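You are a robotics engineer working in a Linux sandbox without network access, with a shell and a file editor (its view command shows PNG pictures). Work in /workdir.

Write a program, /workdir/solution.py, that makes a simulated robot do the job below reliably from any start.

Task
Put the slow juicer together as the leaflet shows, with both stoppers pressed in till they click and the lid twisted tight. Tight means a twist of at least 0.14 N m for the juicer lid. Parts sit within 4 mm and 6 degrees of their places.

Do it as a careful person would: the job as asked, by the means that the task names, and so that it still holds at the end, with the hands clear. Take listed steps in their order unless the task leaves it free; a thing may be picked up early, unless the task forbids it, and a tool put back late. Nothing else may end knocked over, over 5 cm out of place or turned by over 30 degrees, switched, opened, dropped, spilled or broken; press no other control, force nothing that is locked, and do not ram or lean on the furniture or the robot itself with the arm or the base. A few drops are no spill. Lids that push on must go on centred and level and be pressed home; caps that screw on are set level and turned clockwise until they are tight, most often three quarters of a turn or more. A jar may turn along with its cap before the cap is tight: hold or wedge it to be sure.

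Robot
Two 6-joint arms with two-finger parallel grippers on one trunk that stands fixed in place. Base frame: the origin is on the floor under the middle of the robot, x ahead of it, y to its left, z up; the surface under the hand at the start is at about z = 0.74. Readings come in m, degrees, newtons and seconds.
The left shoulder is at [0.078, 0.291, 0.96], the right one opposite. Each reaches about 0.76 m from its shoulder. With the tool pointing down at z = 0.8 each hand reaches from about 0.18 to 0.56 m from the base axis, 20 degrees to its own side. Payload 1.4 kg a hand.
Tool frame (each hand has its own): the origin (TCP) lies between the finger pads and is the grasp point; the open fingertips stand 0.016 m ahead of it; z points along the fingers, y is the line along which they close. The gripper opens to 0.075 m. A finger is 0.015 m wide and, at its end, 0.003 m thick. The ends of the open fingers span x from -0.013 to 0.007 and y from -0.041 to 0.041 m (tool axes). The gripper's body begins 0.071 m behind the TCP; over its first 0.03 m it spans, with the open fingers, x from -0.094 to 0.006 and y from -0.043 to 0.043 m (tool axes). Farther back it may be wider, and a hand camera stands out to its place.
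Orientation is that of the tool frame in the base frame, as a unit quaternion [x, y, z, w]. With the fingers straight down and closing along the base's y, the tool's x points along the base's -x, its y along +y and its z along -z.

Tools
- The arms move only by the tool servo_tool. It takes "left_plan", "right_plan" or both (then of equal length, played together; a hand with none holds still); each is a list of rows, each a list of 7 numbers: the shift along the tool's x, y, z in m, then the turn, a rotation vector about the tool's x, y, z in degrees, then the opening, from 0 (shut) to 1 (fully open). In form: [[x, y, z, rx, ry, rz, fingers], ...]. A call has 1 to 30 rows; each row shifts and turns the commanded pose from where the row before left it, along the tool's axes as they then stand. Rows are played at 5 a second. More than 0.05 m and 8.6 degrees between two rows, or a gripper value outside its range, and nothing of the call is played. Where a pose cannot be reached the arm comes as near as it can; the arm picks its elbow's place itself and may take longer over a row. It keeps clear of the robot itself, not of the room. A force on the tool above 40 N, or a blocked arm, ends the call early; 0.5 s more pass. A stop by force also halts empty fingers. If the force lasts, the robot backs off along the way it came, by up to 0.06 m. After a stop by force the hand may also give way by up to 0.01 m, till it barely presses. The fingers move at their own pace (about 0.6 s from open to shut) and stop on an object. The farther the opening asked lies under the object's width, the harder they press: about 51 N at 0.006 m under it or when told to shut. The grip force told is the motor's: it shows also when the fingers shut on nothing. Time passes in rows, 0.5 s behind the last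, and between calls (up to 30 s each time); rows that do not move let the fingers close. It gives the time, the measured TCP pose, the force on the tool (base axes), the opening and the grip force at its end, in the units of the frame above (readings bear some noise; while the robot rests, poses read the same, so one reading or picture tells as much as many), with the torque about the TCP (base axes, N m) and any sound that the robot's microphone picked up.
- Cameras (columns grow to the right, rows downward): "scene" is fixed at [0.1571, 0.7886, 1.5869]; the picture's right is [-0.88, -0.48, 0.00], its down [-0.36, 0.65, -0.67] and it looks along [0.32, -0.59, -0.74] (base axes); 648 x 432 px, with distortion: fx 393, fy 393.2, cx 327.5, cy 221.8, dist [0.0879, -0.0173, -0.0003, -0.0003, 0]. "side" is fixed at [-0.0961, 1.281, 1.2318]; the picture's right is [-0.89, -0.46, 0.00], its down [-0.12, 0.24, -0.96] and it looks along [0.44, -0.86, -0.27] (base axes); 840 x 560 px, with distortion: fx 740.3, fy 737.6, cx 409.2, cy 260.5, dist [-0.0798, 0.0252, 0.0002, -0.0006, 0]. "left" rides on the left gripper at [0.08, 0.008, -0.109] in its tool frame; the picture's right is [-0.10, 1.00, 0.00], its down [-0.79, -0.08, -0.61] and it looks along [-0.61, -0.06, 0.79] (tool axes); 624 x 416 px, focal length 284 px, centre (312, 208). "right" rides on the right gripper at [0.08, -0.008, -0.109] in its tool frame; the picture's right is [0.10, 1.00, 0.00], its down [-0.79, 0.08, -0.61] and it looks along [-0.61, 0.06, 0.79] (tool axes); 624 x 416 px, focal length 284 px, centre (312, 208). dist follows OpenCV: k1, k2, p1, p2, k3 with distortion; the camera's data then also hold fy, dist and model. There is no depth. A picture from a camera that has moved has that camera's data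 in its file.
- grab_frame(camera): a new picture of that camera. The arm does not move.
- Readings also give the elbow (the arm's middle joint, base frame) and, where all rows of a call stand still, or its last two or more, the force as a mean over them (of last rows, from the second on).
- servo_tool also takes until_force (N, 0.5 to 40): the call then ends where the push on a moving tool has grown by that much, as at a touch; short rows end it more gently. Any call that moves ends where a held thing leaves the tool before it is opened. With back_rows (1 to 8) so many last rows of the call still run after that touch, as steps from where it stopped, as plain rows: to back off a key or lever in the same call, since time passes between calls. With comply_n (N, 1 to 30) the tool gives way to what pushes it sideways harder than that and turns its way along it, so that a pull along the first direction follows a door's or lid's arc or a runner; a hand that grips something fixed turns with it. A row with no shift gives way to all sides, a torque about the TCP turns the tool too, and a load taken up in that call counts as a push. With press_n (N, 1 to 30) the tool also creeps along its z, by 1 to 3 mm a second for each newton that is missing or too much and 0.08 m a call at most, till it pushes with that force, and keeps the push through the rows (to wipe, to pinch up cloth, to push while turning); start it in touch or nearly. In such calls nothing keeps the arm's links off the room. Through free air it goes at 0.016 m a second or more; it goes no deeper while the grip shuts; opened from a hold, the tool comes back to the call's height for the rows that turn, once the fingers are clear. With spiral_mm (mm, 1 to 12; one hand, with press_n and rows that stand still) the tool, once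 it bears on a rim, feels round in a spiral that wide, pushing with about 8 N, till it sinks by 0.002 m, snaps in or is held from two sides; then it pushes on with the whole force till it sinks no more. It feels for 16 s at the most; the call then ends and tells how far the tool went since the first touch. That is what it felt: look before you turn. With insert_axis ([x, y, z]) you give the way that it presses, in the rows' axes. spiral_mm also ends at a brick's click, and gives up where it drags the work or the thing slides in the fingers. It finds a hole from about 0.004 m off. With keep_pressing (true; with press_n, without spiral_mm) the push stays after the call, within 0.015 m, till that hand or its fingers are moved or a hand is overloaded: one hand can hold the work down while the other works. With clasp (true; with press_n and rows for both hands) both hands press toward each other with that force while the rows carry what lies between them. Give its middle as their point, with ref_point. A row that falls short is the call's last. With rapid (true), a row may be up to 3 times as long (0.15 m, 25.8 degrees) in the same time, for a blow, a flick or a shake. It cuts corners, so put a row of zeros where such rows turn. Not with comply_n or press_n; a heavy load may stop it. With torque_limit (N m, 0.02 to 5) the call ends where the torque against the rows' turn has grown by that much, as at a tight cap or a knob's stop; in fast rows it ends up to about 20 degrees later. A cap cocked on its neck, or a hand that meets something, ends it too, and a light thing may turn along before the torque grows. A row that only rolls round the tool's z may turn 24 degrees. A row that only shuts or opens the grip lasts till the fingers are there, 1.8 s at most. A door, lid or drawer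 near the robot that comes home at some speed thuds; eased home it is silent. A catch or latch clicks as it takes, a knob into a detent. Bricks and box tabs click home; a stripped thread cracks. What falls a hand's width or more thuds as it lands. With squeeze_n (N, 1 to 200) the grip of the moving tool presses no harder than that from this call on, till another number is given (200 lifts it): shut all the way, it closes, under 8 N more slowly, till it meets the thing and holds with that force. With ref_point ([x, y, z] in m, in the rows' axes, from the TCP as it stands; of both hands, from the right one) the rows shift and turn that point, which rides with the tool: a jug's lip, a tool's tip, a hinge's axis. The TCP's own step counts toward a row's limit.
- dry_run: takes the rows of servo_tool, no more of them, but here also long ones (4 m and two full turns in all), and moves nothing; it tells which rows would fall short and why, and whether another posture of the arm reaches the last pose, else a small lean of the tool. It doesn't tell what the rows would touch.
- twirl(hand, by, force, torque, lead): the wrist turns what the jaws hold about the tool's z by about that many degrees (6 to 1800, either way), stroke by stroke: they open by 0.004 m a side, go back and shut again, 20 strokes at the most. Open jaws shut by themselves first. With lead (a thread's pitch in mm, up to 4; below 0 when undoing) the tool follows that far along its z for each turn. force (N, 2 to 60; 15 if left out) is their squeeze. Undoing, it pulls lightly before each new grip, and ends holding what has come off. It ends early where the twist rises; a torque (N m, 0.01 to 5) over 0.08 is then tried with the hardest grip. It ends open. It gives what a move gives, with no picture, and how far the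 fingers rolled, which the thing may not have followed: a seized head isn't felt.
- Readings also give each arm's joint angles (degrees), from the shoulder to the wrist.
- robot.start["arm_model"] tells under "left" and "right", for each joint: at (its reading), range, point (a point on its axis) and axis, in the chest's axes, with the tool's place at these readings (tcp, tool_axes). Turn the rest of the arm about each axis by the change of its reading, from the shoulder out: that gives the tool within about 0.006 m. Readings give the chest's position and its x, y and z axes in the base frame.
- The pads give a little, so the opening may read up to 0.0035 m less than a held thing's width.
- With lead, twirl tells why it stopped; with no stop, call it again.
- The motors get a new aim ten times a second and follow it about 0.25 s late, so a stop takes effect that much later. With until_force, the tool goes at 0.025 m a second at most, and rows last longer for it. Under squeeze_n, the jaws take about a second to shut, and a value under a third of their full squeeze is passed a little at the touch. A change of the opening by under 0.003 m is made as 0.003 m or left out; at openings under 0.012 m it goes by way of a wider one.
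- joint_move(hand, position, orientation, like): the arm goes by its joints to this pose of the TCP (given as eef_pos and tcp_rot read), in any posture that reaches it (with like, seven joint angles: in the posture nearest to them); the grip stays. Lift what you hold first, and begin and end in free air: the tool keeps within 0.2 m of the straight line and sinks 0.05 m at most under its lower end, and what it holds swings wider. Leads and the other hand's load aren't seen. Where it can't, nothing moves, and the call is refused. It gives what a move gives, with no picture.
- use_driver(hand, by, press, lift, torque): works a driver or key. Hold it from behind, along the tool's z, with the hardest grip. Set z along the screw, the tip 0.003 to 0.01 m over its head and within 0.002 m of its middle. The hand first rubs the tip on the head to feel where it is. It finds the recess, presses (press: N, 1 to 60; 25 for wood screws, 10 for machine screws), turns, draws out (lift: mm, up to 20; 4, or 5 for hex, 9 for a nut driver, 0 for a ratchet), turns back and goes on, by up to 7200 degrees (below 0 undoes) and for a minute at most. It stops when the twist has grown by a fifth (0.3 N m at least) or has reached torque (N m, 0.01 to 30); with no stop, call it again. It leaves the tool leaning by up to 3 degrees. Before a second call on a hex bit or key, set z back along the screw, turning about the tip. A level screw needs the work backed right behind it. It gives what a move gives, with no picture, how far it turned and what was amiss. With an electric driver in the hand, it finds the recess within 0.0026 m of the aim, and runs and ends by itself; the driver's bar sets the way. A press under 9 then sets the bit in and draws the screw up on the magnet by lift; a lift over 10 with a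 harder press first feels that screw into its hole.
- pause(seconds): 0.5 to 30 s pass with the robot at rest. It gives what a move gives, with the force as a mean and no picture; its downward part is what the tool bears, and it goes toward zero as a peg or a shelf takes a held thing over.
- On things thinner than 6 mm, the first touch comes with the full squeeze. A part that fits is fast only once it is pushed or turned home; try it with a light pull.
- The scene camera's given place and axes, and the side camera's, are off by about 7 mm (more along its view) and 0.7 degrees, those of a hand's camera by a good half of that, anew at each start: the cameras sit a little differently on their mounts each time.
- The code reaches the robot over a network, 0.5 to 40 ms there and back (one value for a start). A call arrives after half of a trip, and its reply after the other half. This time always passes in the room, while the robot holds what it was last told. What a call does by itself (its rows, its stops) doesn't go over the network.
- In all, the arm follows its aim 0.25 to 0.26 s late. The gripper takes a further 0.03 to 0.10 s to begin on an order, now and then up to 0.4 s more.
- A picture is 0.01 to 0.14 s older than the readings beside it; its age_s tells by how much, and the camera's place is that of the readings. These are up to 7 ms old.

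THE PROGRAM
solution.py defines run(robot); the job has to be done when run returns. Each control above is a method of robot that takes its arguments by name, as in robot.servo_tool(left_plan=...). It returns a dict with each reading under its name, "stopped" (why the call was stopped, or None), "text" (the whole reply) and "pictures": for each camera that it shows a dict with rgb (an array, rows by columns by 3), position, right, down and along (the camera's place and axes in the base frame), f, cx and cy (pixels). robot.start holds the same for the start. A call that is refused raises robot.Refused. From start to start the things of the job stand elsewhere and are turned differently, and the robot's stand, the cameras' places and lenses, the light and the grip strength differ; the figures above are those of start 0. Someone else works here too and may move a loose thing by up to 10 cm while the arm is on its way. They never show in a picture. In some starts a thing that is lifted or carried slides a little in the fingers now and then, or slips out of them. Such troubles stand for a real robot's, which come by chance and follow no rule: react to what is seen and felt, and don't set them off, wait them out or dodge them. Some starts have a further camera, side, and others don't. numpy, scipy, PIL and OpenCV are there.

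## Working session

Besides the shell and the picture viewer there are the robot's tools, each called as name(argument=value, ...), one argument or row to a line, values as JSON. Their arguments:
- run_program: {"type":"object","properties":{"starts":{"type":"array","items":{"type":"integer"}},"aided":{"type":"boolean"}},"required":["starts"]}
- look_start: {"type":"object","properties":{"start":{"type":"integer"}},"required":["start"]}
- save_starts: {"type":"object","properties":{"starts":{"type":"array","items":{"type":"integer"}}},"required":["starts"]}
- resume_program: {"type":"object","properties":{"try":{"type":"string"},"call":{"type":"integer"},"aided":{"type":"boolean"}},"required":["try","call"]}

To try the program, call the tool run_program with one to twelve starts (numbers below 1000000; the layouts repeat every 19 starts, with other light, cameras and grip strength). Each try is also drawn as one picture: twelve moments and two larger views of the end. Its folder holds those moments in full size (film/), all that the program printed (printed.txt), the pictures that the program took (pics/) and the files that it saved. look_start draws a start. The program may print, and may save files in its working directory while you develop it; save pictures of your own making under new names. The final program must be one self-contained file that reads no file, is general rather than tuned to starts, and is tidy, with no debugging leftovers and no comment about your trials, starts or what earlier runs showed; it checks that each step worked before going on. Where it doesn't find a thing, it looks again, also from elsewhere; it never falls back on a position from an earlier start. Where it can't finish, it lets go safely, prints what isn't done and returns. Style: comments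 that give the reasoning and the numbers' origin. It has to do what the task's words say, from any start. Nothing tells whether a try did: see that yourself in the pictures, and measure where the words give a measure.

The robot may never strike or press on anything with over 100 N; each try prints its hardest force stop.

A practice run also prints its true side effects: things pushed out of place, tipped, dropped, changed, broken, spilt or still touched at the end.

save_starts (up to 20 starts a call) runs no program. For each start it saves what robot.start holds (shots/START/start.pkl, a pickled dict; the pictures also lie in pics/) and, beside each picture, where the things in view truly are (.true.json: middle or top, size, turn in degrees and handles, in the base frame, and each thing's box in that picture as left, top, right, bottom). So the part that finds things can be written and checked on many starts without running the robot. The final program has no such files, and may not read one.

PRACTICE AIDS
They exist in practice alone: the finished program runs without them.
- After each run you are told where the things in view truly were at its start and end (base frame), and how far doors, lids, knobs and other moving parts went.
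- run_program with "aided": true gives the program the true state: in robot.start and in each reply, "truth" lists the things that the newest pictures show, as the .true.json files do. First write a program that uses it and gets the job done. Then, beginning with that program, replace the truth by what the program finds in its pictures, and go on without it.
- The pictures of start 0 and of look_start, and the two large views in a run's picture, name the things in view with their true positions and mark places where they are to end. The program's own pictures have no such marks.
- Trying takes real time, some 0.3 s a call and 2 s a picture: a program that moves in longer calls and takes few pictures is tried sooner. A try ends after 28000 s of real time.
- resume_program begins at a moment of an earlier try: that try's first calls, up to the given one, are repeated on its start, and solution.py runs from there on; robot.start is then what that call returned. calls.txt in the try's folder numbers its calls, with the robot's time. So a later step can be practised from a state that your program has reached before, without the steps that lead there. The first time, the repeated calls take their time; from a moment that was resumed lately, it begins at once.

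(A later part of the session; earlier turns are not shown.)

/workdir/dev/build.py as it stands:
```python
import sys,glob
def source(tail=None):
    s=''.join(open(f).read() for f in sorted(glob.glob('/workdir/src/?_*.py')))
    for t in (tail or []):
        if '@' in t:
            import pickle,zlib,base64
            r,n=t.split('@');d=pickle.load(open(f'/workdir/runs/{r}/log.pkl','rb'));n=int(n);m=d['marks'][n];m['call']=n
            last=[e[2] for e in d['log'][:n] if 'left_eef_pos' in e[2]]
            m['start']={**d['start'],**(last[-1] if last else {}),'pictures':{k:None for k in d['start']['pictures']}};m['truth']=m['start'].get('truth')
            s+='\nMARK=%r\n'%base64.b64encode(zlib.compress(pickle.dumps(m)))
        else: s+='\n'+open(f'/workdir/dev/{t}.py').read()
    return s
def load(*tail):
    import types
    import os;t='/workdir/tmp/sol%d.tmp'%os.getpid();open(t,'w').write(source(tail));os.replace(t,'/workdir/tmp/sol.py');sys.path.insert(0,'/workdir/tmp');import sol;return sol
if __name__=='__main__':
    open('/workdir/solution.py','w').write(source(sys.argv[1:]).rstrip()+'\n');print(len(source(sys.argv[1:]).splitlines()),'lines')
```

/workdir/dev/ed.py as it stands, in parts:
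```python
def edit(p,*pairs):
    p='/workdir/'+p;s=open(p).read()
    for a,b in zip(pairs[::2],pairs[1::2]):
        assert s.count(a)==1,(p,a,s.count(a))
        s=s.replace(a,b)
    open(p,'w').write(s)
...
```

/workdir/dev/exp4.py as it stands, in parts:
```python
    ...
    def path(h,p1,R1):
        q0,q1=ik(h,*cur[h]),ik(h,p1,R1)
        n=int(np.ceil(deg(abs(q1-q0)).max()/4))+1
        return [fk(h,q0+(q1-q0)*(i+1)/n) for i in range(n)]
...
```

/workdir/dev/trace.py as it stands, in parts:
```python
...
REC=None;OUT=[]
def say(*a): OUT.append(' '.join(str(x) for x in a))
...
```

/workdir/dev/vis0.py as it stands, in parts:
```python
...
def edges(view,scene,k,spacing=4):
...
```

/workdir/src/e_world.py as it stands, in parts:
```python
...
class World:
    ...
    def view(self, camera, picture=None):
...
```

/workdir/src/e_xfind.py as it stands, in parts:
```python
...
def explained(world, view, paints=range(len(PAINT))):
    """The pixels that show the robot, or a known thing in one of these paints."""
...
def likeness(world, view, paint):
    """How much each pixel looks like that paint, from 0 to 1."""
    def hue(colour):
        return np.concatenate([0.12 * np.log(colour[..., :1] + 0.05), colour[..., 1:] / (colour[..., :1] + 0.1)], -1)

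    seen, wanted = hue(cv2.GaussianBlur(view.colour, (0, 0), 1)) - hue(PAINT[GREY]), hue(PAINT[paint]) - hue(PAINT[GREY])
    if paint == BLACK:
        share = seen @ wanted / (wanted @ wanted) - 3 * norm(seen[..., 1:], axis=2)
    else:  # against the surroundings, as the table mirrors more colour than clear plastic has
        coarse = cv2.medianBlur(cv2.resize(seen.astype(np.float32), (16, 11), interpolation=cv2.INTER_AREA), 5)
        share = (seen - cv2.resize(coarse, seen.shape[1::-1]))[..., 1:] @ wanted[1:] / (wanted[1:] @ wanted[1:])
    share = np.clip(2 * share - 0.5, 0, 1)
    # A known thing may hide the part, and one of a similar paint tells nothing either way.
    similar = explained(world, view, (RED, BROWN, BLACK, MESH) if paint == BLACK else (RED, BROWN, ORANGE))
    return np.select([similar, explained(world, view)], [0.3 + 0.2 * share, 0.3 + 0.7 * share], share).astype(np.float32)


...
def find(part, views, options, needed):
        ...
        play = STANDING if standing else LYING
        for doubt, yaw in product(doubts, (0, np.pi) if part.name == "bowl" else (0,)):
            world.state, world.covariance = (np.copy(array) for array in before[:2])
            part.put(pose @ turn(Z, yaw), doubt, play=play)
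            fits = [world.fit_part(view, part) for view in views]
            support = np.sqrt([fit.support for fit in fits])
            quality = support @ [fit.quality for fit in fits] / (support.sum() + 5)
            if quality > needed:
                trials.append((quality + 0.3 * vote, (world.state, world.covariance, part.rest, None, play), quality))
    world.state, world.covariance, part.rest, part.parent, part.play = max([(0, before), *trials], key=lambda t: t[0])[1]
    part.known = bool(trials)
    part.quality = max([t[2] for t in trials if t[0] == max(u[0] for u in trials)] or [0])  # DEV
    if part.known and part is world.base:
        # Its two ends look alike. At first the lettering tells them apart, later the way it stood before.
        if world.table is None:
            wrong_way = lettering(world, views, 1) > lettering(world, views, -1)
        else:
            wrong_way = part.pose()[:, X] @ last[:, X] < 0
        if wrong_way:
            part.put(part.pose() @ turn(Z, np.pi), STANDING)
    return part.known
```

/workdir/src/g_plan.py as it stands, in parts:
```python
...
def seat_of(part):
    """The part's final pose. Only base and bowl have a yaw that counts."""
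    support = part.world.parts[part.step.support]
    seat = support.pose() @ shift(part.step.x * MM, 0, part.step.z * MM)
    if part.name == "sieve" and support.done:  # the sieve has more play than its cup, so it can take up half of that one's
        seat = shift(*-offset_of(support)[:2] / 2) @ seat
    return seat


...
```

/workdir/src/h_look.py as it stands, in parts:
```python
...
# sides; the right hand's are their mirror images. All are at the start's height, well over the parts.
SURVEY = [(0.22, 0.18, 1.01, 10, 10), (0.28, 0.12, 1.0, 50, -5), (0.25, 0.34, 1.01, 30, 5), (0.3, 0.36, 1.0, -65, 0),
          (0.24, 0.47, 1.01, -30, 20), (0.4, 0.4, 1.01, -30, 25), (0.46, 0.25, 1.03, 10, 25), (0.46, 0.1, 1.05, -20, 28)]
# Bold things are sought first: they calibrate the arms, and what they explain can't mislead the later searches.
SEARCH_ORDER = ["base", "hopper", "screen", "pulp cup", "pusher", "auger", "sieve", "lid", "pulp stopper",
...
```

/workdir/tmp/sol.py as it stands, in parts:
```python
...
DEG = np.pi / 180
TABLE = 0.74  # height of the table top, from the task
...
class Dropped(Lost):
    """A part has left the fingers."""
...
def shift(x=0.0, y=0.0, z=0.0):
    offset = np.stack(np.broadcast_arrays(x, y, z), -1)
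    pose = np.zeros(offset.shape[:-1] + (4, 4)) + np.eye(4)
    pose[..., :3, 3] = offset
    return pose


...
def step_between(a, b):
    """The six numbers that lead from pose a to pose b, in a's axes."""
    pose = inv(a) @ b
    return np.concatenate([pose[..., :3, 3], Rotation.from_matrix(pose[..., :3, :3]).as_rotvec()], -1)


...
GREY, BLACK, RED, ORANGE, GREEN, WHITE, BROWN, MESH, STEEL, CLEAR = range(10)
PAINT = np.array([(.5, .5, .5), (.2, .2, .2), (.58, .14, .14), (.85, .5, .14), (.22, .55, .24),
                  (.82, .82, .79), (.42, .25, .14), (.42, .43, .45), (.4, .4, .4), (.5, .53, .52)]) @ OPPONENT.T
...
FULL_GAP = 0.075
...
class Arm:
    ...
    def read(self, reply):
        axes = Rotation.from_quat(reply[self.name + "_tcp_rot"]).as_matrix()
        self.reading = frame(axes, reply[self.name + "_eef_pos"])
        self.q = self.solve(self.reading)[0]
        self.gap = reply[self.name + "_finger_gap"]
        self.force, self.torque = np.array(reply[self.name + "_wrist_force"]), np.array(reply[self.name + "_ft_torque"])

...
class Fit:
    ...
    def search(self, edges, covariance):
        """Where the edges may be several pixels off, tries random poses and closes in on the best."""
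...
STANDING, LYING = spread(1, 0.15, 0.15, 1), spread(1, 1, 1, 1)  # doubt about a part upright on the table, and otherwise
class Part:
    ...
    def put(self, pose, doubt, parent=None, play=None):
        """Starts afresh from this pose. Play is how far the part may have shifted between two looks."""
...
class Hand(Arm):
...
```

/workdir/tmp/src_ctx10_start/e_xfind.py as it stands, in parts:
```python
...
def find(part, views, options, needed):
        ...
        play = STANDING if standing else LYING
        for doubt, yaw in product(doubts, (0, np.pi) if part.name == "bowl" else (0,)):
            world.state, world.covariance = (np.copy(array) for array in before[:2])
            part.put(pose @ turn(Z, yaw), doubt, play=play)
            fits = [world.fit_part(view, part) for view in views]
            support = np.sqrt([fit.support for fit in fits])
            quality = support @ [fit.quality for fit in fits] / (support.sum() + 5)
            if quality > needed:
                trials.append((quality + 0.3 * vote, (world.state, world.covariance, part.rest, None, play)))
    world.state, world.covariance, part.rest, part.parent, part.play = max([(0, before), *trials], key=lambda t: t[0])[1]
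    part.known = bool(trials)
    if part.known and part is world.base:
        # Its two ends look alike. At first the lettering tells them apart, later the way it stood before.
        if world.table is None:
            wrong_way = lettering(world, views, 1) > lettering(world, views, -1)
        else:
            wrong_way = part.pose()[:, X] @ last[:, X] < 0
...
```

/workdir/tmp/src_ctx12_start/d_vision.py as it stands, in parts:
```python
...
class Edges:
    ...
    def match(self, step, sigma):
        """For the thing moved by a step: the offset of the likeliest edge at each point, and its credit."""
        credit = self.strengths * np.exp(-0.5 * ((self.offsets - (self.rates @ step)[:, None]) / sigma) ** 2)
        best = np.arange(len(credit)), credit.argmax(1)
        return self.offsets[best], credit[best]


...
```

```bash
cd /workdir && cat src/c_arm.py src/j_base.py; cat dev/exp14.py
```

```text
# ---------------------------------------------------------------------------
# The arms: geometry, and the errors that lie between their readings and the truth.
# ---------------------------------------------------------------------------

# Lengths and joint ranges are those of robot.start["arm_model"], the ranges less about 3 degrees.
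UPPER_ARM, FOREARM, FOREARM_SET, WRIST = 0.264, 0.245, 0.06, 0.074
TOOL = shift(0.0437, 0, 0.1664)
JOINT_LOW = np.array([-145, -85, 15, -86, 5, -115]) * DEG
JOINT_HIGH = np.array([170, 115, 172, 86, 175, 115]) * DEG
STIFFNESS = np.array([400, 400, 350, 18, 20, 15])  # N m per radian, from leaning on the table
FULL_GAP = 0.075

# A finger in slices, in mm and tool axes, as measured in the hand's own picture:
# z, lowest x, highest x, and its thickness at those two.
FINGER = np.array([(16.5, -6, 5.5, 2.4, 2.4), (1.5, -19, 6, 3, 5.2), (-11, -31, 6, 3, 7.4), (-38, -57, 6, 4, 19),
                   (-46, -68, 7, 6, 22.5), (-56, -94, 7.7, 22.7, 22.7), (-66, -94, 7.7, 22.7, 22.7)]) * MM
# What touches things is its convex hull, as the torques show when its flank is pressed on.
FINGER_HULL = np.array([FINGER[0], np.array([-46, -82, 7.4, 20, 22.5]) * MM, *FINGER[-2:]])
# Its outline in the picture (x, distance from the pad's face, z), for finding the camera's mount.
FINGER_OUTLINE = np.array([(-55.8, 3, -37.5), (-24.4, 0.5, -4.3), (-6.1, 0.1, 16.1), (5, 0.2, 16.7), (6, 2.4, 15.9),
                           (5.8, 5.2, 1.5), (6, 7.4, -11.3), (5.5, 22.1, -45.4), (7.7, 22.7, -54)]) * MM
CARRIAGE = np.array([(x, y, z) for x in (-94, 7) for y in (-52, 52) for z in (-101, -66)]) * MM


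def finger_slices(gap, levels=FINGER[:, 0], finger=FINGER):
    """Corners of the fingers' slices: (finger, slice, corner, xyz)."""
    x0, x1, t0, t1 = (np.interp(-levels, -finger[:, 0], column) for column in finger.T[1:])
    one = np.array([(x0, 0 * t0, levels), (x1, 0 * t1, levels), (x1, t1, levels), (x0, t0, levels)])
    one = one.transpose(2, 0, 1) + [0, gap / 2, 0]
    return np.array([one, one * [1, -1, 1]])


@lru_cache
def hand_balls(gap):
    """The hand as balls (x, y, z, radius) in tool axes. The fingers are points, too close for a wall to pass."""
    edges = finger_slices(gap, np.arange(16.5, -60, -3) * MM, FINGER_HULL)
    balls = [(*corner, 0) for corner in edges.reshape(-1, 3)]
    for finger in finger_slices(gap, np.array([16.5, 9, 1.5, -7, -16, -26, -37, -50, -65]) * MM, FINGER_HULL):
        for corners in finger:
            spacing = 0.006 + 0.14 * (FINGER[0, 0] - corners[0, 2])
            for a, b in zip(corners, np.roll(corners, -1, 0)):
                n = int(np.ceil(norm(b - a) / spacing))
                balls += [(*(a + (b - a) * i / n), 0) for i in range(1, n)]
    balls += [(x, y, -0.083, 0.018) for x in (-0.08, -0.056, -0.032, -0.008) for y in np.linspace(-0.036, 0.036, 4)]
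    balls += [(-0.0437, 0, z, 0.031) for z in (-0.11, -0.135, -0.16, -0.18)]  # the gripper's motor
    balls += [(x, 0, -0.128, 0.009) for x in np.arange(-0.005, 0.075, 0.012)]  # the camera's boom
    return np.array(balls + [(0.089, 0, -0.121, 0.021)])  # the camera


# Balls on the links: link number, place in that link's axes, radius.
LINK_BALLS = np.array([(0, 0, 0, -0.06, 0.045), (1, 0, 0, 0, 0.05), (2, 0, 0, 0, 0.05), (3, 0, 0, 0, 0.04)]
                      + [(1, 0, 0, z, 0.038) for z in (0.055, 0.105, 0.16, 0.21)]
                      + [(2, -FOREARM_SET, 0, z, 0.036) for z in (0.03, 0.075, 0.12, 0.16, 0.2)]
                      + [(3, -0.047, 0, WRIST, 0.037), (3, -0.03, 0, 0.03, 0.03)])


class Arm:
    """One arm. Its share of the world's state vector holds the errors of its readings."""
    # Joint offsets, pose of the foot, sag per N m, camera mount, and what is left at any one posture.
    OFFSET, FOOT, SAG, MOUNT, LOCAL = slice(0, 6), slice(6, 12), slice(12, 18), slice(18, 24), slice(24, 30)
    # Their means and spreads, from comparing readings with pictures of known things.
    MEAN = np.r_[np.zeros(10), -0.7 * DEG, 0, np.array([0, 0.03, 0.07, 0.3, 0.5, 0]) * DEG, np.zeros(12)]
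    SPREAD = np.r_[np.array([0.6, 0.7, 0.8, 2.2, 1.5, 3.2]) * DEG, spread(7, 7, 0.5, 0.3),
                   np.array([0.01, 0.04, 0.08, 0.2, 0.3, 0.01]) * DEG, spread(3, 5, 0.3, 0.3),
                   spread(0.6, 0.6, 0.2, 0.2)]

    def __init__(self, world, name):
        self.world, self.name = world, name
        self.side = 1 if name == "left" else -1
        self.shoulder = np.array([0.06, 0.3 * self.side, 0.96])
        self.state = world.enlarge(self.MEAN, self.SPREAD)
        right = unit(np.array([-0.097 * self.side, 0.995, 0]))
        along = unit(np.array([-0.608, -0.0592 * self.side, 0.7915]))
        self.mount = frame(np.c_[right, np.cross(along, right), along], (0.08, 0.0075 * self.side, -0.109))
        self.read(world.robot.start)
        self.aim, self.opening = self.reading, FULL_GAP
        self.q_seen = self.q
        self.load, self.trim = None, np.zeros(3)

    def read(self, reply):
        axes = Rotation.from_quat(reply[self.name + "_tcp_rot"]).as_matrix()
        self.reading = frame(axes, reply[self.name + "_eef_pos"])
        self.q = self.solve(self.reading)[0]
        self.gap = reply[self.name + "_finger_gap"]
        self.force, self.torque = np.array(reply[self.name + "_wrist_force"]), np.array(reply[self.name + "_ft_torque"])

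    def links(self, q):
        """Frames of the six links and the tool, by the arm's drawing."""
        q, side = np.moveaxis(q, -1, 0), self.side
        frames = [shift(*self.shoulder) @ turn(Z, -side * q[0])]
        for link in (shift(0.02) @ turn(Y, q[1]), shift(z=UPPER_ARM) @ turn(Y, q[2]),
                     shift(-FOREARM_SET, 0, FOREARM) @ turn(Y, q[3]),
                     shift(z=WRIST) @ turn(X, side * (np.pi / 2 - q[4])), turn(Z, -side * q[5]), TOOL):
            frames.append(frames[-1] @ link)
        return frames

    def solve(self, tool):
        """Joint angles for a tool pose, elbow up and bent by 6 degrees at least, and the reach that is to spare."""
        wrist = tool @ inv(TOOL)
        x, y, z = np.moveaxis(wrist[..., :3, 3] - self.shoulder, -1, 0)
        bearing = np.arctan2(y, x)
        axes = turn(Z, -bearing) @ wrist
        pitch = wrap(np.arctan2(axes[..., 0, 2], axes[..., 2, 2]) - 0.75 * np.pi) + 0.75 * np.pi
        out, up = np.hypot(x, y) - 0.02 - WRIST * np.sin(pitch), z - WRIST * np.cos(pitch)
        forearm = np.hypot(FOREARM, FOREARM_SET)
        cosine = (out ** 2 + up ** 2 - UPPER_ARM ** 2 - forearm ** 2) / (2 * UPPER_ARM * forearm)
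        bend = np.arccos(np.clip(cosine, -1, np.cos(6 * DEG)))
        lift = np.arctan2(out, up) - np.arctan2(forearm * np.sin(bend), UPPER_ARM + forearm * np.cos(bend))
        elbow = bend + np.arctan2(FOREARM_SET, FOREARM)
        swivel = np.pi / 2 + self.side * np.arcsin(np.clip(axes[..., 1, 2], -1, 1))
        roll = -self.side * np.arctan2(axes[..., 1, 0], axes[..., 1, 1])
        q = np.stack([-self.side * bearing, lift, elbow, pitch - lift - elbow, swivel, roll], -1)
        return q, UPPER_ARM + forearm - np.hypot(out, up)

    def joint_error(self, q, errors):
        """The joints' offsets, and their sag under the links' weight (kg and places fitted to pictures)."""
        frames, torque = self.links(q), np.zeros(np.shape(q))
        for link, mass, place in ((1, 1.4, (0, 0, 0.13)), (2, 0.98, (-0.05, 0, 0.12)),
                                  (3, 0.47, (0, 0, 0.06)), (5, 1.0, (0.01, 0, 0.07))):
            for joint in range(1, min(link, 4) + 1):
                axis = frames[joint][..., :3, Y] if joint < 4 else -self.side * frames[joint][..., :3, X]
                lever = apply(frames[link], place) - frames[joint][..., :3, 3]
                torque[..., joint] += 9.81 * mass * np.cross(lever, axis)[..., Z]
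        return errors[..., self.OFFSET] + errors[..., self.SAG] * torque

    def foot(self, errors):
        return shift(*self.shoulder) @ nudge(errors[..., self.FOOT]) @ shift(*-self.shoulder)

    def true_links(self, q, state=None):
        errors = (self.world.state if state is None else state)[..., self.state]
        frames = self.foot(errors) @ np.array(self.links(q + self.joint_error(q, errors)))
        frames[-1] = frames[-1] @ nudge(errors[..., self.LOCAL])
        return frames

    def pose(self, state=None):
        """Where the tool truly is."""
        return self.true_links(self.q, state)[-1]

    def joints_for(self, tool):
        """The joint readings at which the tool truly has this pose, and their room to the limits.

        Each 1.5 mm of spare reach after the first count like a degree of room."""
        errors = self.world.state[self.state]
        q, spare = self.solve(inv(self.foot(errors)) @ tool @ inv(nudge(errors[self.LOCAL])))
        q = q - self.joint_error(q, errors)
        return q, np.minimum(np.minimum(q - JOINT_LOW, JOINT_HIGH - q).min(-1), (spare / (1.5 * MM) - 1) * DEG)

    def link_balls(self, frames):
        places = [apply(frames[int(ball[0])], ball[1:4]) for ball in LINK_BALLS]
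        return np.stack(places, -2), LINK_BALLS[:, 4]

    def balls(self, q):
        """The whole arm, coarsely, at these joint readings."""
        frames, hand = self.true_links(q), hand_balls(round(self.gap, 3))
        hand = np.vstack([hand[hand[:, 3] > 0], [(-0.03, 0, -0.04, 0.055), (0, 0, 0, 0.012 + self.gap / 2)]])
        places, radii = self.link_balls(frames)
        return np.vstack([places, apply(frames[-1], hand[:, :3])]), np.r_[radii, hand[:, 3]]


# ---------------------------------------------------------------------------
# Drawing the base nearer, where it stands so that the arms can't reach all its seats.
# ---------------------------------------------------------------------------

RING = 98.6 * MM  # from the base's middle to that of either cup's ring
# How far the pulp cup's seat, the shaft and the juice cup's seat may be from a shoulder, and how much less if the
# motor is in between. Beyond that the arms' geometry leaves hardly a grip that suits both table and seat.
REACH, LESS_BEHIND = np.array([0.622, 0.572, 0.622]), 0.045
Draw = namedtuple("Draw", "cost side way moves in_way")  # way and moves are in the base's present axes


def overreach(world, poses):
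    """By how much the worst seat is too far off, for these poses of the base."""
    seats = apply(poses, [(-RING, 0, 0), (0, 0, 0), (RING, 0, 0)])[..., :2]
    reaches = np.array([seats - hand.true_links(hand.q)[0][:2, 3] for hand in world.arms])
    behind = np.maximum(np.sum(unit(reaches) * unit(seats - seats[..., 1:2, :]), -1), 0)
    return (norm(reaches, axis=-1) + LESS_BEHIND * behind ** 2 - REACH).min(0).max(-1)


def dragged(side, way):
    """The base's moves, a centimetre apart, as one of its rings is drawn that way.

    Friction makes it follow like a trailer whose axle lies 115 mm beyond its middle."""
    moves = [np.eye(4)]
    for _ in range(18):
        ring, axle = apply(moves[-1], [(side * RING, 0, 0), (-side * 115 * MM, 0, 0)])
        swing = np.cross(ring - axle, 0.01 * way)[Z] / norm(ring - axle) ** 2
        moves.append(shift(*ring + 0.01 * way) @ turn(Z, swing) @ shift(*-ring) @ moves[-1])
    return np.array(moves)


def plan_draw(world):
    """The shortest pull that brings all seats 15 mm within reach, and the parts that have to make way for it."""
    base, options = world.base, []
    others = [part for part in world.known_parts() if part is not base]
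    skins = [apply(inv(base.pose()) @ part.pose(), part.shape.skin) for part in others]
    points, starts = np.vstack(skins), np.cumsum([0] + [len(skin) for skin in skins[:-1]])
    for side in -1, 1:
        ring = apply(base.pose(), (side * RING, 0, 0))[:2]
        awkward = max(min(norm(ring - hand.shoulder[:2]) for hand in world.arms) - 0.5, 0)
        for angle in np.arange(-100, 101, 10) * DEG:  # pushed rather than pulled, it would jack-knife
            way = side * turn(Z, angle)[:3, X]
            moves = dragged(side, way)
            gaps = np.array([np.minimum.reduceat(base.shape.distance(apply(inv(m), points)), starts) for m in moves])
            met = np.minimum.accumulate(gaps) < np.minimum(0.02, gaps[0] - 2 * MM)
            for k in range(1, len(moves)):
                in_way = [others[i] for i in np.flatnonzero(met[k])]
                if abs(yaw_of(moves[k])) > 20 * DEG or any(part.step is None for part in in_way):
                    break
                # The arm bends under the pull, so the base stays a centimetre behind the hand.
                left = max(overreach(world, base.pose() @ moves[k - 1]) + 0.015, 0)
                cost = 5 * left + awkward + 0.01 * k + 0.05 * len(in_way)
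                options.append(Draw(cost, side, way, moves[:k + 1], in_way))
    return cheapest(options)


def plan_pinch(base, draw):
    """The grip on the ring's wall that has room all the way, best with the fingers closing along the pull."""
    grips, ring, options = grips_for(base), shift(draw.side * RING), []
    tools = ring @ turn(Z, HEADINGS) @ np.array([grip.tool for grip in grips])[:, None]
    for hand in base.world.arms:
        costs = np.array([[grip.cost] for grip in grips]) + 2 * (1 - abs(tools[..., :3, Y] @ draw.way))
        for k in 0, len(draw.moves) // 2, -1:
            # The fingertips all but touch the tray, so their room is judged a centimetre higher.
            pose = raised(base.pose() @ draw.moves[k] @ ring, 0.01)
            costs += stance_costs(hand, base if k else None, pose, grips, 0, 8 * MM, any_yaw=True)
        g, h = np.unravel_index(costs.argmin(), costs.shape)
        options.append(Carry(costs[g, h], hand, grips[g]._replace(tool=tools[g, h]), 0, 0, None))
    return cheapest(options)


def pull(base, draw):
    """Slides the base along the table. The force grows till it follows; that takes about 18 N."""
    carry = plan_pinch(base, draw)
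    hand, force, reached = carry.hand, 11, 0
    approach(base, carry, 8 * MM)
    hand.slide(carry.grasp(base), push=(0, 0, -3))  # down onto the tray, as the ring is only 6 mm high
    shut_on(base, carry, 60)
    poses, way = base.pose() @ draw.moves, base.pose()[:3, :3] @ draw.way
    tools = poses @ inv(poses[0]) @ hand.pose()
    with suppress(Trouble):
        while reached < len(tools) - 1 and force < 40 and hand.gap > 1.2 * MM:
            hand.slide(tools[reached + 1], pace=6 * MM, push=force * way - [0, 0, 1])
            nearest = norm(tools[:, :3, 3] - hand.pose()[:3, 3], axis=1).argmin()
            force, reached = force + 3 * (nearest <= reached), max(nearest, reached)
    hand.relax()
    nearest = norm(tools[:, :3, 3] - hand.pose()[:3, 3], axis=1).argmin()
    base.put(poses[max(nearest - 1, 0)], spread(7, 0.15, 0.15, 4), play=STANDING)
    hand.fingers(opening_for(carry.grip, 8 * MM))
    hand.back_off(50 * MM)
    confirm(hand, base)
    for view in look_round(base, base.pose(), 0.2, 3):
        base.world.study(view)


def bring_within_reach(world):
    base = world.base
    for _ in range(4):
        if overreach(world, base.pose()) < 0:
            return
        try:
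            draw = plan_draw(world)
            world.reserved = [footprint(apply(base.pose() @ draw.moves, base.shape.skin).reshape(-1, 3))]
            for part in draw.in_way:
                persist(part, plan_aside)
            pull(base, draw)
        except Lost:
            if not spotted(base):
                relocate(base)
        except Trouble:
            base.failures += 1
        world.reserved = []

# experiment: let parts fall over once, also next to the base, to practise picking them up again
_bring=bring;FELL=set()
def bring(part,carry):
    h=carry.hand;rng=np.random.default_rng(int(abs(REC.start['left_eef_pos'][0])*1e5)+sum(map(ord,part.name)))
    p={'pulp cup':.9,'juice cup':.9,'auger':1,'pulp stopper':.7,'juice stopper':.7,'pusher':.6,'hopper':.5,'sieve':.5}.get(part.name,0)
    if part.name in FELL or rng.uniform()>p: return _bring(part,carry)
    FELL.add(part.name);h.back_off(.04,raised);mid=apply(part.pose(),part.shape.ball()[0]);way=unit((part.world.base.pose()[:3,3]-mid)*[1,1,0])
    for k,a in enumerate(rng.uniform(0,2*np.pi,150)):
        T=shift(*way*rng.uniform(0,.07))@shift(*mid)@turn(Z,a)@turn(X,(85-k/4)*DEG)@turn(Z,-a)@shift(*-mid)@h.pose()
        q,room=h.joints_for(between(h.pose(),T,np.linspace(0,1,10)))
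        if room.min()>0 and h.clearance(q,h.gap+.02,load=h.carried()).min()>.008:
            h.slide(T);before=part.pose();h.fingers(min(h.gap+.025,FULL_GAP));h.play([h.aim]*4);t=true_of(REC,part)
            say('  !!',REC.n,'exp','x','FELL',part.name,t and t['tilt']);part.put(shift(*before[:3,3]),IN_HAND,h)
            raise Dropped('')
    return _bring(part,carry)
_persist=persist
def persist(part,plan):
    try: _persist(part,plan)
    except Trouble as e:
        say('  !!',REC.n,'exp','x','GAVE UP',part.name)
        if part.name not in('sieve','pulp cup','pulp stopper','juice stopper','pusher','auger','cage','screen'): raise
        if not part.known: part.put(shift(2,0,TABLE),STANDING)
```

```bash
cd /workdir && sed -n 1,65p src/d_vision.py; sed -n 78,220p src/d_vision.py; awk 'length>120{print FILENAME": "FNR": "length}' src/*.py
```

```text
# ---------------------------------------------------------------------------
# Pictures, and fitting a shape's edges to them.
# ---------------------------------------------------------------------------

class View:
    """A picture without distortion, in opponent colours, with the robot masked out."""

    def __init__(self, picture):
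        rgb, self.f = picture["rgb"], picture["f"]
        if "dist" in picture:
            lens, ideal = (np.array([[self.f, 0, picture["cx"]], [0, fy, picture["cy"]], [0, 0, 1]])
                           for fy in (picture["fy"], self.f))
            rgb = cv2.undistort(rgb, lens, np.array(picture["dist"]), None, ideal)
        self.centre = np.array([picture["cx"], picture["cy"]]) - 0.5  # pixel centres are whole numbers here
        self.given = frame(np.c_[picture["right"], picture["down"], picture["along"]], picture["position"])
        # Table, walls and floor are grey and fill the brighter half: they set white balance and exposure.
        sample = rgb[::4, ::4].reshape(-1, 3).astype(float)
        grey = np.median(sample[sample.sum(1) > np.percentile(sample.sum(1), 45)], 0)
        self.colour = cv2.transform((rgb * (0.55 / grey)).astype(np.float32), OPPONENT)
        self.covered = (rgb.max(2) == 0).astype(np.uint8) if "dist" in picture else np.zeros(rgb.shape[:2], np.uint8)
        self.own_hand = np.zeros_like(self.covered)
        self.to_tool = np.eye(4)

    def pixels(self, points):
        return points[..., :2] / np.maximum(points[..., 2:], 1e-3) * self.f + self.centre

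    def at(self, image, pixels, outside=0):
        grid = pixels.astype(np.float32).reshape(len(pixels), -1, 2)
        values = cv2.remap(image, grid, None, cv2.INTER_LINEAR, borderValue=outside)
        return values.reshape(pixels.shape[:-1] + image.shape[2:])

    def cover_balls(self, places, radii):
        for place, radius in zip(places, radii):
            if place[2] > 1.5 * radius:
                size = radius * self.f * norm(place) / place[2] ** 2 + 3
                cv2.circle(self.covered, tuple(self.pixels(place).astype(int).tolist()), int(size), 1, -1)

    def cover_hand(self, mount, gap):
        """Draws the camera's own hand. All of it lies at x below 8 mm in tool axes."""
        self.to_tool = mount
        pieces = [finger[i:i + 2].reshape(-1, 3) for finger in finger_slices(gap) for i in range(len(FINGER) - 1)]
        for corners in pieces + [CARRIAGE]:
            hull = cv2.convexHull(np.round(self.pixels(apply(inv(mount), corners))).astype(np.int32))
            cv2.fillConvexPoly(self.own_hand, hull, 1)
        self.near_hand = cv2.dilate(self.own_hand, np.ones((9, 9), np.uint8))

    def shows(self, points):
        """Whether points in camera axes are in the picture and not behind the robot."""
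        pixels = self.pixels(points)
        inside = np.all((pixels > 3) & (pixels < np.array(self.covered.shape[::-1]) - 4), -1) & (points[:, 2] > 0.03)
        u, v = np.round(pixels[inside]).astype(int).T
        hidden = self.covered[v, u] > 0
        if self.own_hand.any():
            hidden |= (self.near_hand[v, u] > 0) & (apply(self.to_tool, points[inside])[:, X] < 8 * MM)
        inside[inside] = ~hidden
        return inside

    @lru_cache(maxsize=6)
    def slope(self, blur):
        """The picture's gradient to the right and downward."""
        smooth = cv2.GaussianBlur(self.colour, (0, 0), blur)
        return [cv2.Sobel(smooth, -1, i, 1 - i, scale=blur / 8) for i in (1, 0)]




class Edges:
    """Points on a thing's edges, with the direction and the colour step that the picture should show."""

    def __init__(self, view, pose, points, tangents, steps, weights):
        self.view, self.pose, self.points, self.steps, self.weights = view, pose, points, steps, weights
        seen = apply(pose, points)
        self.pixels = view.pixels(seen)
        along = unit(view.pixels(apply(pose, points + 1e-4 * tangents)) - self.pixels)
        self.normals = np.c_[-along[:, 1], along[:, 0]]
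        # How far each point moves across its edge, in pixels, for a step of the thing in its own axes.
        rate = np.c_[self.normals, -(self.normals * seen[:, :2]).sum(1) / seen[:, 2]] * view.f / seen[:, 2:]
        rate = rate @ pose[:3, :3]
        self.rates = np.c_[rate, np.cross(points, rate)]
        size = norm(steps, axis=1)
        self.clear = size == 0  # an edge of clear plastic may be lighter or darker than what is behind it
        self.needed = np.clip(0.25 * size, 0.02, 0.08)

    @classmethod
    def of_shape(cls, view, shape, squash, pose, others, spacing, any_colour):
        eye = inv(pose)[:3, 3]
        points, tangents, paints = shape.outline(eye, spacing * max(norm(eye - shape.ball()[0]), 0.1) / view.f)
        keep = view.shows(apply(pose, points))
        points, tangents, clear = points[keep], tangents[keep], paints[keep] == CLEAR
        seen = apply(pose, points)
        depth = norm(seen, axis=1)
        across = np.cross(seen / depth[:, None], tangents @ pose[:3, :3].T)
        # A ray just to each side of a point tells whether it is in sight, and which paints meet there.
        offset = unit(across) * (0.8 * depth / view.f)[:, None]
        a, b = np.split(cast_scene([(shape, pose)] + others, unit(np.vstack([seen + offset, seen - offset]))), 2)
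        near, far = np.minimum(a[:, 0], b[:, 0]), np.maximum(a[:, 0], b[:, 0])
        own = np.where(a[:, 0] < b[:, 0], a[:, 4], b[:, 4]) == 0
        divides = np.any(a[:, 3:] != b[:, 3:], 1) | (far > near + 4 * MM)
        keep = np.where(clear, near > depth - 3 * MM, own & divides & (abs(near - depth) < 15 * MM))
        keep &= (far > depth - 3 * MM) & (norm(across, axis=1) > 0.3)
        keep &= (near > depth - 5 * MM) | (abs(tangents[:, Z]) > 0.1)
        if len(points):
            before_hand = view.at(view.own_hand, view.pixels(seen)) > 0
            for hit in a, b:
                hit[before_hand & (hit[:, 0] > depth + 0.03), 1:3] = BLACK, 0
        # The light comes from above. Where colours differ, brightness counts for less, as it varies more.
        lit = [PAINT[hit[:, 1].astype(int)] * np.where(hit[:, 1] == GREY, 1, 0.8 + 0.3 * hit[:, 2])[:, None]
               for hit in (a, b)]
        steps = lit[0] - lit[1]
        steps[:, 0] *= np.where(norm(steps[:, 1:], axis=1) > 0.1, 0.4, 1)
        keep &= clear | (norm(steps, axis=1) > 0.02)
        faint = clear | (a[:, 1] == b[:, 1])
        steps[clear if lean_of(view.given @ pose) < 45 * DEG else faint] = 0
        weights = np.where(faint, 0.3, 1)
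        points, tangents = points[keep] @ squash, tangents[keep] @ squash
        return cls(view, pose, points, tangents, steps[keep] * (not any_colour), weights[keep])

    @classmethod
    def of_fingers(cls, view, pose, gap):
        shares = (np.arange(5)[:, None, None] + 0.5) / 5
        tangents = np.diff(FINGER_OUTLINE, axis=0)
        points = (FINGER_OUTLINE[:-1] + shares * tangents + [0, gap / 2, 0]).reshape(-1, 3)
        tangents = np.tile(unit(tangents), (5, 1))
        points, tangents = np.vstack([points, points * [1, -1, 1]]), np.vstack([tangents, tangents * [-1, 1, -1]])
        return cls(view, pose, points, tangents, np.tile([-0.3, 0, 0], (len(points), 1)), np.ones(len(points)))

    def agreement(self, change):
        """How much a colour change, of shape (points, any, 3), is like the expected step."""
        return np.where(self.clear[:, None], norm(change, axis=2), np.einsum("ntc,nc->nt", change, unit(self.steps)))

    def scores(self, poses, blur):
        """How well the edges fall on the picture's at each of these poses."""
        pixels = self.view.pixels(apply(poses, self.points)).swapaxes(0, 1)
        right, down = (self.view.at(slope, pixels) for slope in self.view.slope(blur))
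        change = right * self.normals[:, 0, None, None] + down * self.normals[:, 1, None, None]
        strength = self.agreement(change) / (0.7 * self.needed[:, None])
        return self.weights @ (strength / (1 + abs(strength))) / self.weights.sum()

    def probe(self, reach):
        """Finds the picture's edges along each normal: their offsets, and strengths from 0 to 1."""
        t = np.arange(-reach - 1.5, reach + 1.6, 0.5)
        line = self.pixels[:, None] + self.normals[:, None] * t[:, None]
        along = self.normals[:, None, ::-1] * [-1, 1]
        profile = sum(self.view.at(self.view.colour, line + k * along) for k in (-1.3, 0, 1.3)) / 3
        change = profile[:, 4:] - profile[:, :-4]
        step = self.agreement((change[:, :-2] + 2 * change[:, 1:-1] + change[:, 2:]) / 4) / self.needed[:, None]
        a, b, c = step[:, :-2], step[:, 1:-1], step[:, 2:]
        peak = (b > a) & (b >= c) & (b > 0.3)
        self.offsets = t[4:-4] + 0.25 * (a - c) / np.where(peak, a - 2 * b + c, -1)
        self.strengths = np.where(peak, b * b / (1 + b * b), 0)

    def match(self, step, sigma):
        """For the thing moved by a step: the offset of the likeliest edge at each point, and its credit."""
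        credit = self.strengths * np.exp(-0.5 * ((self.offsets - (self.rates @ step)[:, None]) / sigma) ** 2)
        best = np.arange(len(credit)), credit.argmax(1)
        return self.offsets[best], credit[best]


class Fit:
    """A thing's pose in camera axes, fitted to one picture, starting from a pose with a covariance."""
    FEWEST = 12  # edge points

    def __init__(self, edges_at, pose, covariance):
        self.pose, self.quality, self.support = pose, 0.0, 0.0
        edges = edges_at(pose, 6)
        self.in_sight = len(edges.points) >= self.FEWEST
        if not self.in_sight:
            return
        self.search(edges, covariance)
        prior = inv(covariance)
        for sigma in 2.5, 1.5, 1.0:
            edges = edges_at(self.pose, 4)
            if len(edges.points) < self.FEWEST:
                return
            edges.probe(int(2 * sigma) + 1)
            back, step = step_between(self.pose, pose), np.zeros(6)
            for _ in range(3):
                offsets, credit = edges.match(step, sigma)
                # Neighbouring points err alike, so each counts as good to about 1.5 pixels only.
                weighted = edges.rates.T * credit * edges.weights / 2
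                information, pull = weighted @ edges.rates, weighted @ offsets
                step = np.linalg.solve(information + prior, pull + prior @ back)
            self.pose = self.pose @ nudge(step)
        self.edges, self.credit = edges, edges.match(step, 1.0)[1]
        self.support = edges.weights.sum()
        self.quality = self.credit @ edges.weights / self.support
        # What the picture alone says, as a step from the fitted pose, with the shapes' own errors added.
        self.noise = inv(information + np.diag(spread(100, 100, 60, 60) ** -2))
        self.step = self.noise @ (pull - information @ step)
        # The range comes from the size, which blur and lighting falsify by several per cent for the smallest parts.
        sight = inv(self.pose)[:3, 3] * max(0.004, (3 * MM / norm(edges.points.std(0))) ** 2)
        self.noise += np.diag(spread(0.3, 0.3, 0.4, 0.4) ** 2)
        self.noise[:3, :3] += np.outer(sight, sight)

    def search(self, edges, covariance):
        """Where the edges may be several pixels off, tries random poses and closes in on the best."""
        random, origin, best = np.random.default_rng(0), self.pose, np.zeros(6)
        root = np.linalg.cholesky(covariance)
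        doubt, scale = np.sqrt(np.mean(np.sum((edges.rates @ root) ** 2, 1))), 1.0
        while doubt * scale > 1.5:
            steps = best + scale * random.normal(size=(800 if scale == 1 else 300, 6)) @ root.T
            steps[0] = best
            scores = edges.scores(origin @ nudge(steps), 4 if doubt * scale > 12 else 2 if doubt * scale > 4 else 1.3)
            best = steps[np.argmax(scores - 0.004 * np.sum((steps @ inv(root).T) ** 2, 1))]
            scale *= 0.55
        self.pose = origin @ nudge(best)

src/e_xfind.py: 97: 121
src/e_xfind.py: 106: 121
src/e_xfind.py: 193: 121
src/g_plan.py: 79: 123
src/h_look.py: 9: 121
```

```bash
cd /workdir && python3 - <<'E'
import glob,re
n=0
for f in sorted(glob.glob('runs/0*/trace.txt')):
    L=open(f).read().splitlines()
    if any('FELL' in l or ' exp ' in l for l in L): continue
    cur='';out=[];k=0
    for l in L:
        if l.startswith('=='): cur=' '.join(l.split()[2:4]);k+=1
        if 'left the tool' in l: out.append('%s(carry %d, %s)'%(cur,k,re.search(r'row \d+',l)[0] if 'row' in l else l[:60]))
    n+=1
    if out: print(f[5:-10],k,'carries',out)
print(n)
E
grep -n "in_sight\|\.credit\|\.edges\|\.jar" src/*.py dev/*.py | cut -c1-110
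```

```text
023_start38 6 carries ['seal left(carry 6, row 3)']
023_start42 7 carries ['seal left(carry 5, row 8)', 'seal left(carry 6, row 5)']
023_start46 6 carries ['sieve right(carry 3, row 5)']
024_start41 2 carries ['juice cup(carry 2, row 6)']
024_start42 2 carries ['juice cup(carry 2, row 5)']
025_start46 0 carries ['(carry 0, row 5)']
025_start49 0 carries ['(carry 0, row 5)', '(carry 0, row 4)', '(carry 0, row 5)']
028_start42 14 carries ['screen left(carry 7, row 5)']
032_start91 20 carries ['pulp stopper(carry 13, row 7)']
033_start108 17 carries ['cage left(carry 9, row 5)']
037_start115 20 carries ['lid left(carry 16, row 4)', 'hopper right(carry 18, row 8)']
039_start119 18 carries ['seal left(carry 8, row 8)']
040_start122 16 carries ['seal left(carry 5, row 1)']
041_start134 22 carries ['pulp cup(carry 4, row 4)', 'seal left(carry 11, row 9)']
041_start136 18 carries ['sieve left(carry 6, row 4)']
041_start145 15 carries ['pulp cup(carry 1, row 20)']
042_start134 1 carries ['seal left(carry 1, row 9)']
93
src/d_vision.py:179:        self.in_sight = len(edges.points) >= self.FEWEST
src/d_vision.py:180:        if not self.in_sight:
src/d_vision.py:197:        self.edges, self.credit = edges, edges.match(step, 1.0)[1]
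src/d_vision.py:199:        self.quality = self.credit @ edges.weights / self.support
src/e_world.py:128:            fit.jar = surprise @ weight @ surprise
src/e_world.py:129:            if fit.jar > gate:
dev/aid.py:13:        uv=f.edges.view.pixels(apply(f.pose,f.edges.points))
dev/aid.py:14:        for u,c,w in zip(uv,f.credit,f.edges.weights):
dev/t2.py:12:        if x.in_sight: Q.setdefault(p.name,[]).append((x.quality,getattr(x,'jar',0),x.good))
dev/t54.py:16:                fw=S.unit(np.cross(h.pose()[:3,1],[0,0,1]));out.append([e@fw*1000,e@h.pose()[:3,
```

```bash
cd /workdir && python3 - <<'E'
import sys;sys.path.insert(0,'dev')
from ed import *
edit('src/d_vision.py','''        self.in_sight = len(edges.points) >= self.FEWEST
        if not self.in_sight:
''','''        if len(edges.points) < self.FEWEST:
''','''        self.edges, self.credit = edges, edges.match(step, 1.0)[1]
        self.support = edges.weights.sum()
        self.quality = self.credit @ edges.weights / self.support
''','''        self.support = edges.weights.sum()
        self.quality = edges.match(step, 1.0)[1] @ edges.weights / self.support
''')
edit('src/e_world.py','''            fit.jar = surprise @ weight @ surprise
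            if fit.jar > gate:
''','''            if surprise @ weight @ surprise > gate:
''')
edit('src/e_xfind.py','''    part.quality = max([t[2] for t in trials if t[0] == max(u[0] for u in trials)] or [0])  # DEV
''','','''(world.state, world.covariance, part.rest, None, play), quality))''','''(world.state, world.covariance, part.rest, None, play)))''',
'''    world.state, world.covariance, part.rest, part.parent, part.play = max([(0, before), *trials], key=lambda t: t[0])[1]
''','''    _, best = max([(0, before), *trials], key=lambda trial: trial[0])
    world.state, world.covariance, part.rest, part.parent, part.play = best
''',
'''    seen, wanted = hue(cv2.GaussianBlur(view.colour, (0, 0), 1)) - hue(PAINT[GREY]), hue(PAINT[paint]) - hue(PAINT[GREY])
''','''    seen = hue(cv2.GaussianBlur(view.colour, (0, 0), 1)) - hue(PAINT[GREY])
    wanted = hue(PAINT[paint]) - hue(PAINT[GREY])
''',
'''    return np.select([similar, explained(world, view)], [0.3 + 0.2 * share, 0.3 + 0.7 * share], share).astype(np.float32)
''','''    return np.float32(np.select([similar, explained(world, view)], [0.3 + 0.2 * share, 0.3 + 0.7 * share], share))
''')
edit('src/g_plan.py','''  # the sieve has more play than its cup, so it can take up half of that one's''','''  # it has more play than its cup, and can take up half of that one's''')
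edit('src/h_look.py','''SURVEY = [(0.22, 0.18, 1.01, 10, 10), (0.28, 0.12, 1.0, 50, -5), (0.25, 0.34, 1.01, 30, 5), (0.3, 0.36, 1.0, -65, 0),
          (0.24, 0.47, 1.01, -30, 20), (0.4, 0.4, 1.01, -30, 25), (0.46, 0.25, 1.03, 10, 25), (0.46, 0.1, 1.05, -20, 28)]''',
'''SURVEY = [(0.22, 0.18, 1.01, 10, 10), (0.28, 0.12, 1.0, 50, -5), (0.25, 0.34, 1.01, 30, 5),
          (0.3, 0.36, 1.0, -65, 0), (0.24, 0.47, 1.01, -30, 20), (0.4, 0.4, 1.01, -30, 25),
          (0.46, 0.25, 1.03, 10, 25), (0.46, 0.1, 1.05, -20, 28)]''')
E
ls dev/exp*.py | tr '\n' ' '; head -1 dev/exp1[0-9].py; cat dev/exp13.py; cat dev/rec.py
```

```text
dev/exp1.py dev/exp10.py dev/exp11.py dev/exp12.py dev/exp13.py dev/exp14.py dev/exp2.py dev/exp3.py dev/exp4.py dev/exp5.py dev/exp6.py dev/exp7.py dev/exp8.py dev/exp9.py ==> dev/exp10.py <==
# how well do the different grips hold, and how do parts land when they slip

==> dev/exp11.py <==
# can the base be drawn by a ring of its tray

==> dev/exp12.py <==
# can the base be drawn by pinching a ring of its tray

==> dev/exp13.py <==
# experiment: let chosen parts fall over once, to practise picking them up again

==> dev/exp14.py <==
# experiment: let parts fall over once, also next to the base, to practise picking them up again
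# experiment: let chosen parts fall over once, to practise picking them up again
_bring=bring;FELL=set()
def bring(part,carry):
    h=carry.hand;rng=np.random.default_rng(int(abs(REC.start['left_eef_pos'][0])*1e5)+len(part.name))
    if part.name in('seal','bowl','lid') or part.name in FELL or rng.uniform()<.45: return _bring(part,carry)
    FELL.add(part.name);h.back_off(.03,raised);mid=apply(part.pose(),part.shape.ball()[0])
    for a in rng.uniform(0,2*np.pi,60):
        T=shift(*mid)@turn(Z,a)@turn(X,50*DEG)@turn(Z,-a)@shift(*-mid)@h.pose()
        q,room=h.joints_for(between(h.pose(),T,np.linspace(0,1,6)))
        if room.min()>0 and h.clearance(q,h.gap+.02,load=h.carried()).min()>.004:
            before=part.pose();h.slide(T);h.fingers(min(h.gap+.025,FULL_GAP));h.play([h.aim]*4);t=true_of(REC,part)
            say('  !!',REC.n,'exp','x','FELL',part.name,t['tilt']);part.put(before,IN_HAND,h)
            raise Dropped('let fall')
    return _bring(part,carry)
_persist=persist
def persist(part,plan):
    try: _persist(part,plan)
    except Trouble as e:
        say('  !!',REC.n,'exp','x','GAVE UP',part.name)
        if part.name not in('sieve','pulp cup','pulp stopper','juice stopper','pusher','auger','cage','screen'): raise
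        if not part.known: part.put(shift(2,0,TABLE),STANDING)
import pickle,time
class Rec:
    """records replies; gives the truth for printing"""
    def __init__(s,robot,say=print):
        s.Refused=getattr(robot,'Refused',KeyError);s.say=say;s.robot=robot;s.start=robot.start;s.log=[];s.truth=robot.start.get('truth');s.n=0;s.pic=0;s.marks={}
    def __getattr__(s,name):
        f=getattr(s.robot,name)
        def call(**k):
            r=f(**k);s.n+=1
            if r.get('pictures'): s.pic+=1
            if r.get('truth'): s.truth=r['truth']
            odd={a:b for a,b in r.items() if not a.startswith(('left_','right_')) and 'allow a turn' not in a and not a.startswith('stop') and a not in('taken','time','text','pictures','truth','stopped','chest position','chest axes')}
            if odd or r.get('stopped'): s.say('   [%d]'%s.n,(r.get('stopped') or '')[:90],odd or '')
            c={a:b for a,b in r.items() if a!='pictures'}
            c['pictures']={n:{a:(cv2.imencode('.png',b)[1] if a=='rgb' else b) for a,b in p.items()} for n,p in r.get('pictures',{}).items()}
            s.log.append((name,k,c));return r
        return call
    def save(s,**more): pickle.dump(dict(start=s.start,log=s.log,marks=s.marks,**more),open('log.pkl','wb'))
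def true_of(rec,part):
    ts=[t for t in rec.truth if NAMES.get(t['name'])==part.name or ('stopper' in part.name and 'stopper' in t['name'])]
    return min(ts,key=lambda t:norm(np.array(t['centre'])-part.pose()[:3,3])) if ts else None
def report(rec,part,tag='',fit=None,hand=None):
    b=part.world.base;s='%-9s [%d]'%(tag,rec.n)
    st=step_between(seat_of(part),part.pose()) if part.step else np.zeros(6)
    d=part.pose()[:3,3]-seat_of(part)[:3,3]
    s+=' est-seat %s lean %.1f'%(d*1000,lean_of(part.pose())/DEG) if norm(d[:2])<.03 else ''
    if rec.truth:
        t,tb=true_of(rec,part),true_of(rec,b)
        if t and tb:
            e=apply(part.pose(),[0,0,part.shape.height/2])-apply(b.pose(),[0,0,.0785])-(np.array(t['centre'])-tb['centre'])
            s+=' err %s true foot %.0f tilt %s yaw %s'%(e*1000,(t['foot_top_z'][0]-TABLE)*1000,t['tilt'],t['yaw'])
    if fit is not None: s+=' q %.2f n %d jar %.0f'%(fit.quality,fit.support,getattr(fit,'jar',-1))
    if hand: s+=' gap %.1f F %s'%(hand.gap*1000,hand.force.round(0))
    print(s)

def mark(rec,W):
    nm=lambda p:p and p.name
    rec.marks[rec.n]=dict(state=W.state.copy(),cov=W.covariance.copy(),table=W.table,
        parts={n:dict({k:v for k,v in vars(p).items() if k not in('world','shape','step','parent')},parent=nm(p.parent)) for n,p in W.parts.items()},
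        arms={a.name:dict(aim=a.aim,opening=a.opening,q_seen=a.q_seen,load=nm(a.load)) for a in W.arms})
def restore(rec):
    import base64,zlib
    m=pickle.loads(zlib.decompress(base64.b64decode(MARK)));rec.n=m['call'];rec.log=[('x',{},{'pictures':{}})]*rec.n
    rec.start=dict(m['start'],**{k:v for k,v in rec.start.items() if k!='pictures'});rec.truth=rec.truth or m['truth']
    W=World(rec);W.table=m['table'];W.state=m['state'];W.covariance=m['cov'];by={**W.parts,**{a.name:a for a in W.arms},None:None}
    for n,d in m['parts'].items(): vars(W.parts[n]).update(d,parent=by[d['parent']])
    for a in W.arms: d=m['arms'][a.name];vars(a).update(d,load=by[d['load']])
    return W
```

```bash
cd /workdir && cat > dev/exp15.py <<'E'
# experiment: let parts fall once at a random row of their way, to practise finding and picking them up again
_play=Hand.play;FELL=set();ODDS={'seal':1,'bowl':.8,'lid':.8}
def play(h,aims,**o):
    aims=list(aims);part=h.load
    if part and not o and part.name not in FELL and len(aims)>6 and norm((aims[-1]-aims[0])[:2,3])>.05:
        rng=np.random.default_rng(int(abs(REC.start['left_eef_pos'][0])*1e5)+sum(map(ord,part.name)));FELL.add(part.name)
        if rng.uniform()<ODDS.get(part.name,.35):
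            k=rng.integers(1,len(aims)-2);op=min(h.gap+.014,FULL_GAP)
            A=np.array([h.aim,*aims[:k+2]]);st=step_between(A[:-1],A[1:])/[1,1,1,DEG,DEG,DEG]
            r=REC.servo_tool(**{h.name+'_plan':[[*s,(i>=k)*op/FULL_GAP] for i,s in enumerate(st.tolist())]})
            for a in h.world.arms: a.read(r)
            h.aim=h.reading;h.opening=op;say('  !!',REC.n,'exp','Dropped','FELL',part.name,'%d/%d'%(k,len(aims)))
            e=Dropped('');e.told=1;raise e
    return _play(h,aims,**o)
Hand.play=play
_persist=persist
def persist(part,plan,*a):
    try: _persist(part,plan,*a)
    except Trouble as e:
        say('  !!',REC.n,'exp','x','GAVE UP',part.name)
        if part.name not in('sieve','pulp cup','pulp stopper','juice stopper','pusher','auger','cage','screen','seal'): raise
        if not part.known: part.put(shift(2,0,TABLE),STANDING)
E
python3 dev/build.py aid rec trace exp15; rm -f runs/039*/log.pkl runs/040*/log.pkl; df -h /workdir | tail -1
```

```text
2392 lines
/dev/vda        252G  7.5G   74G  10% /
```

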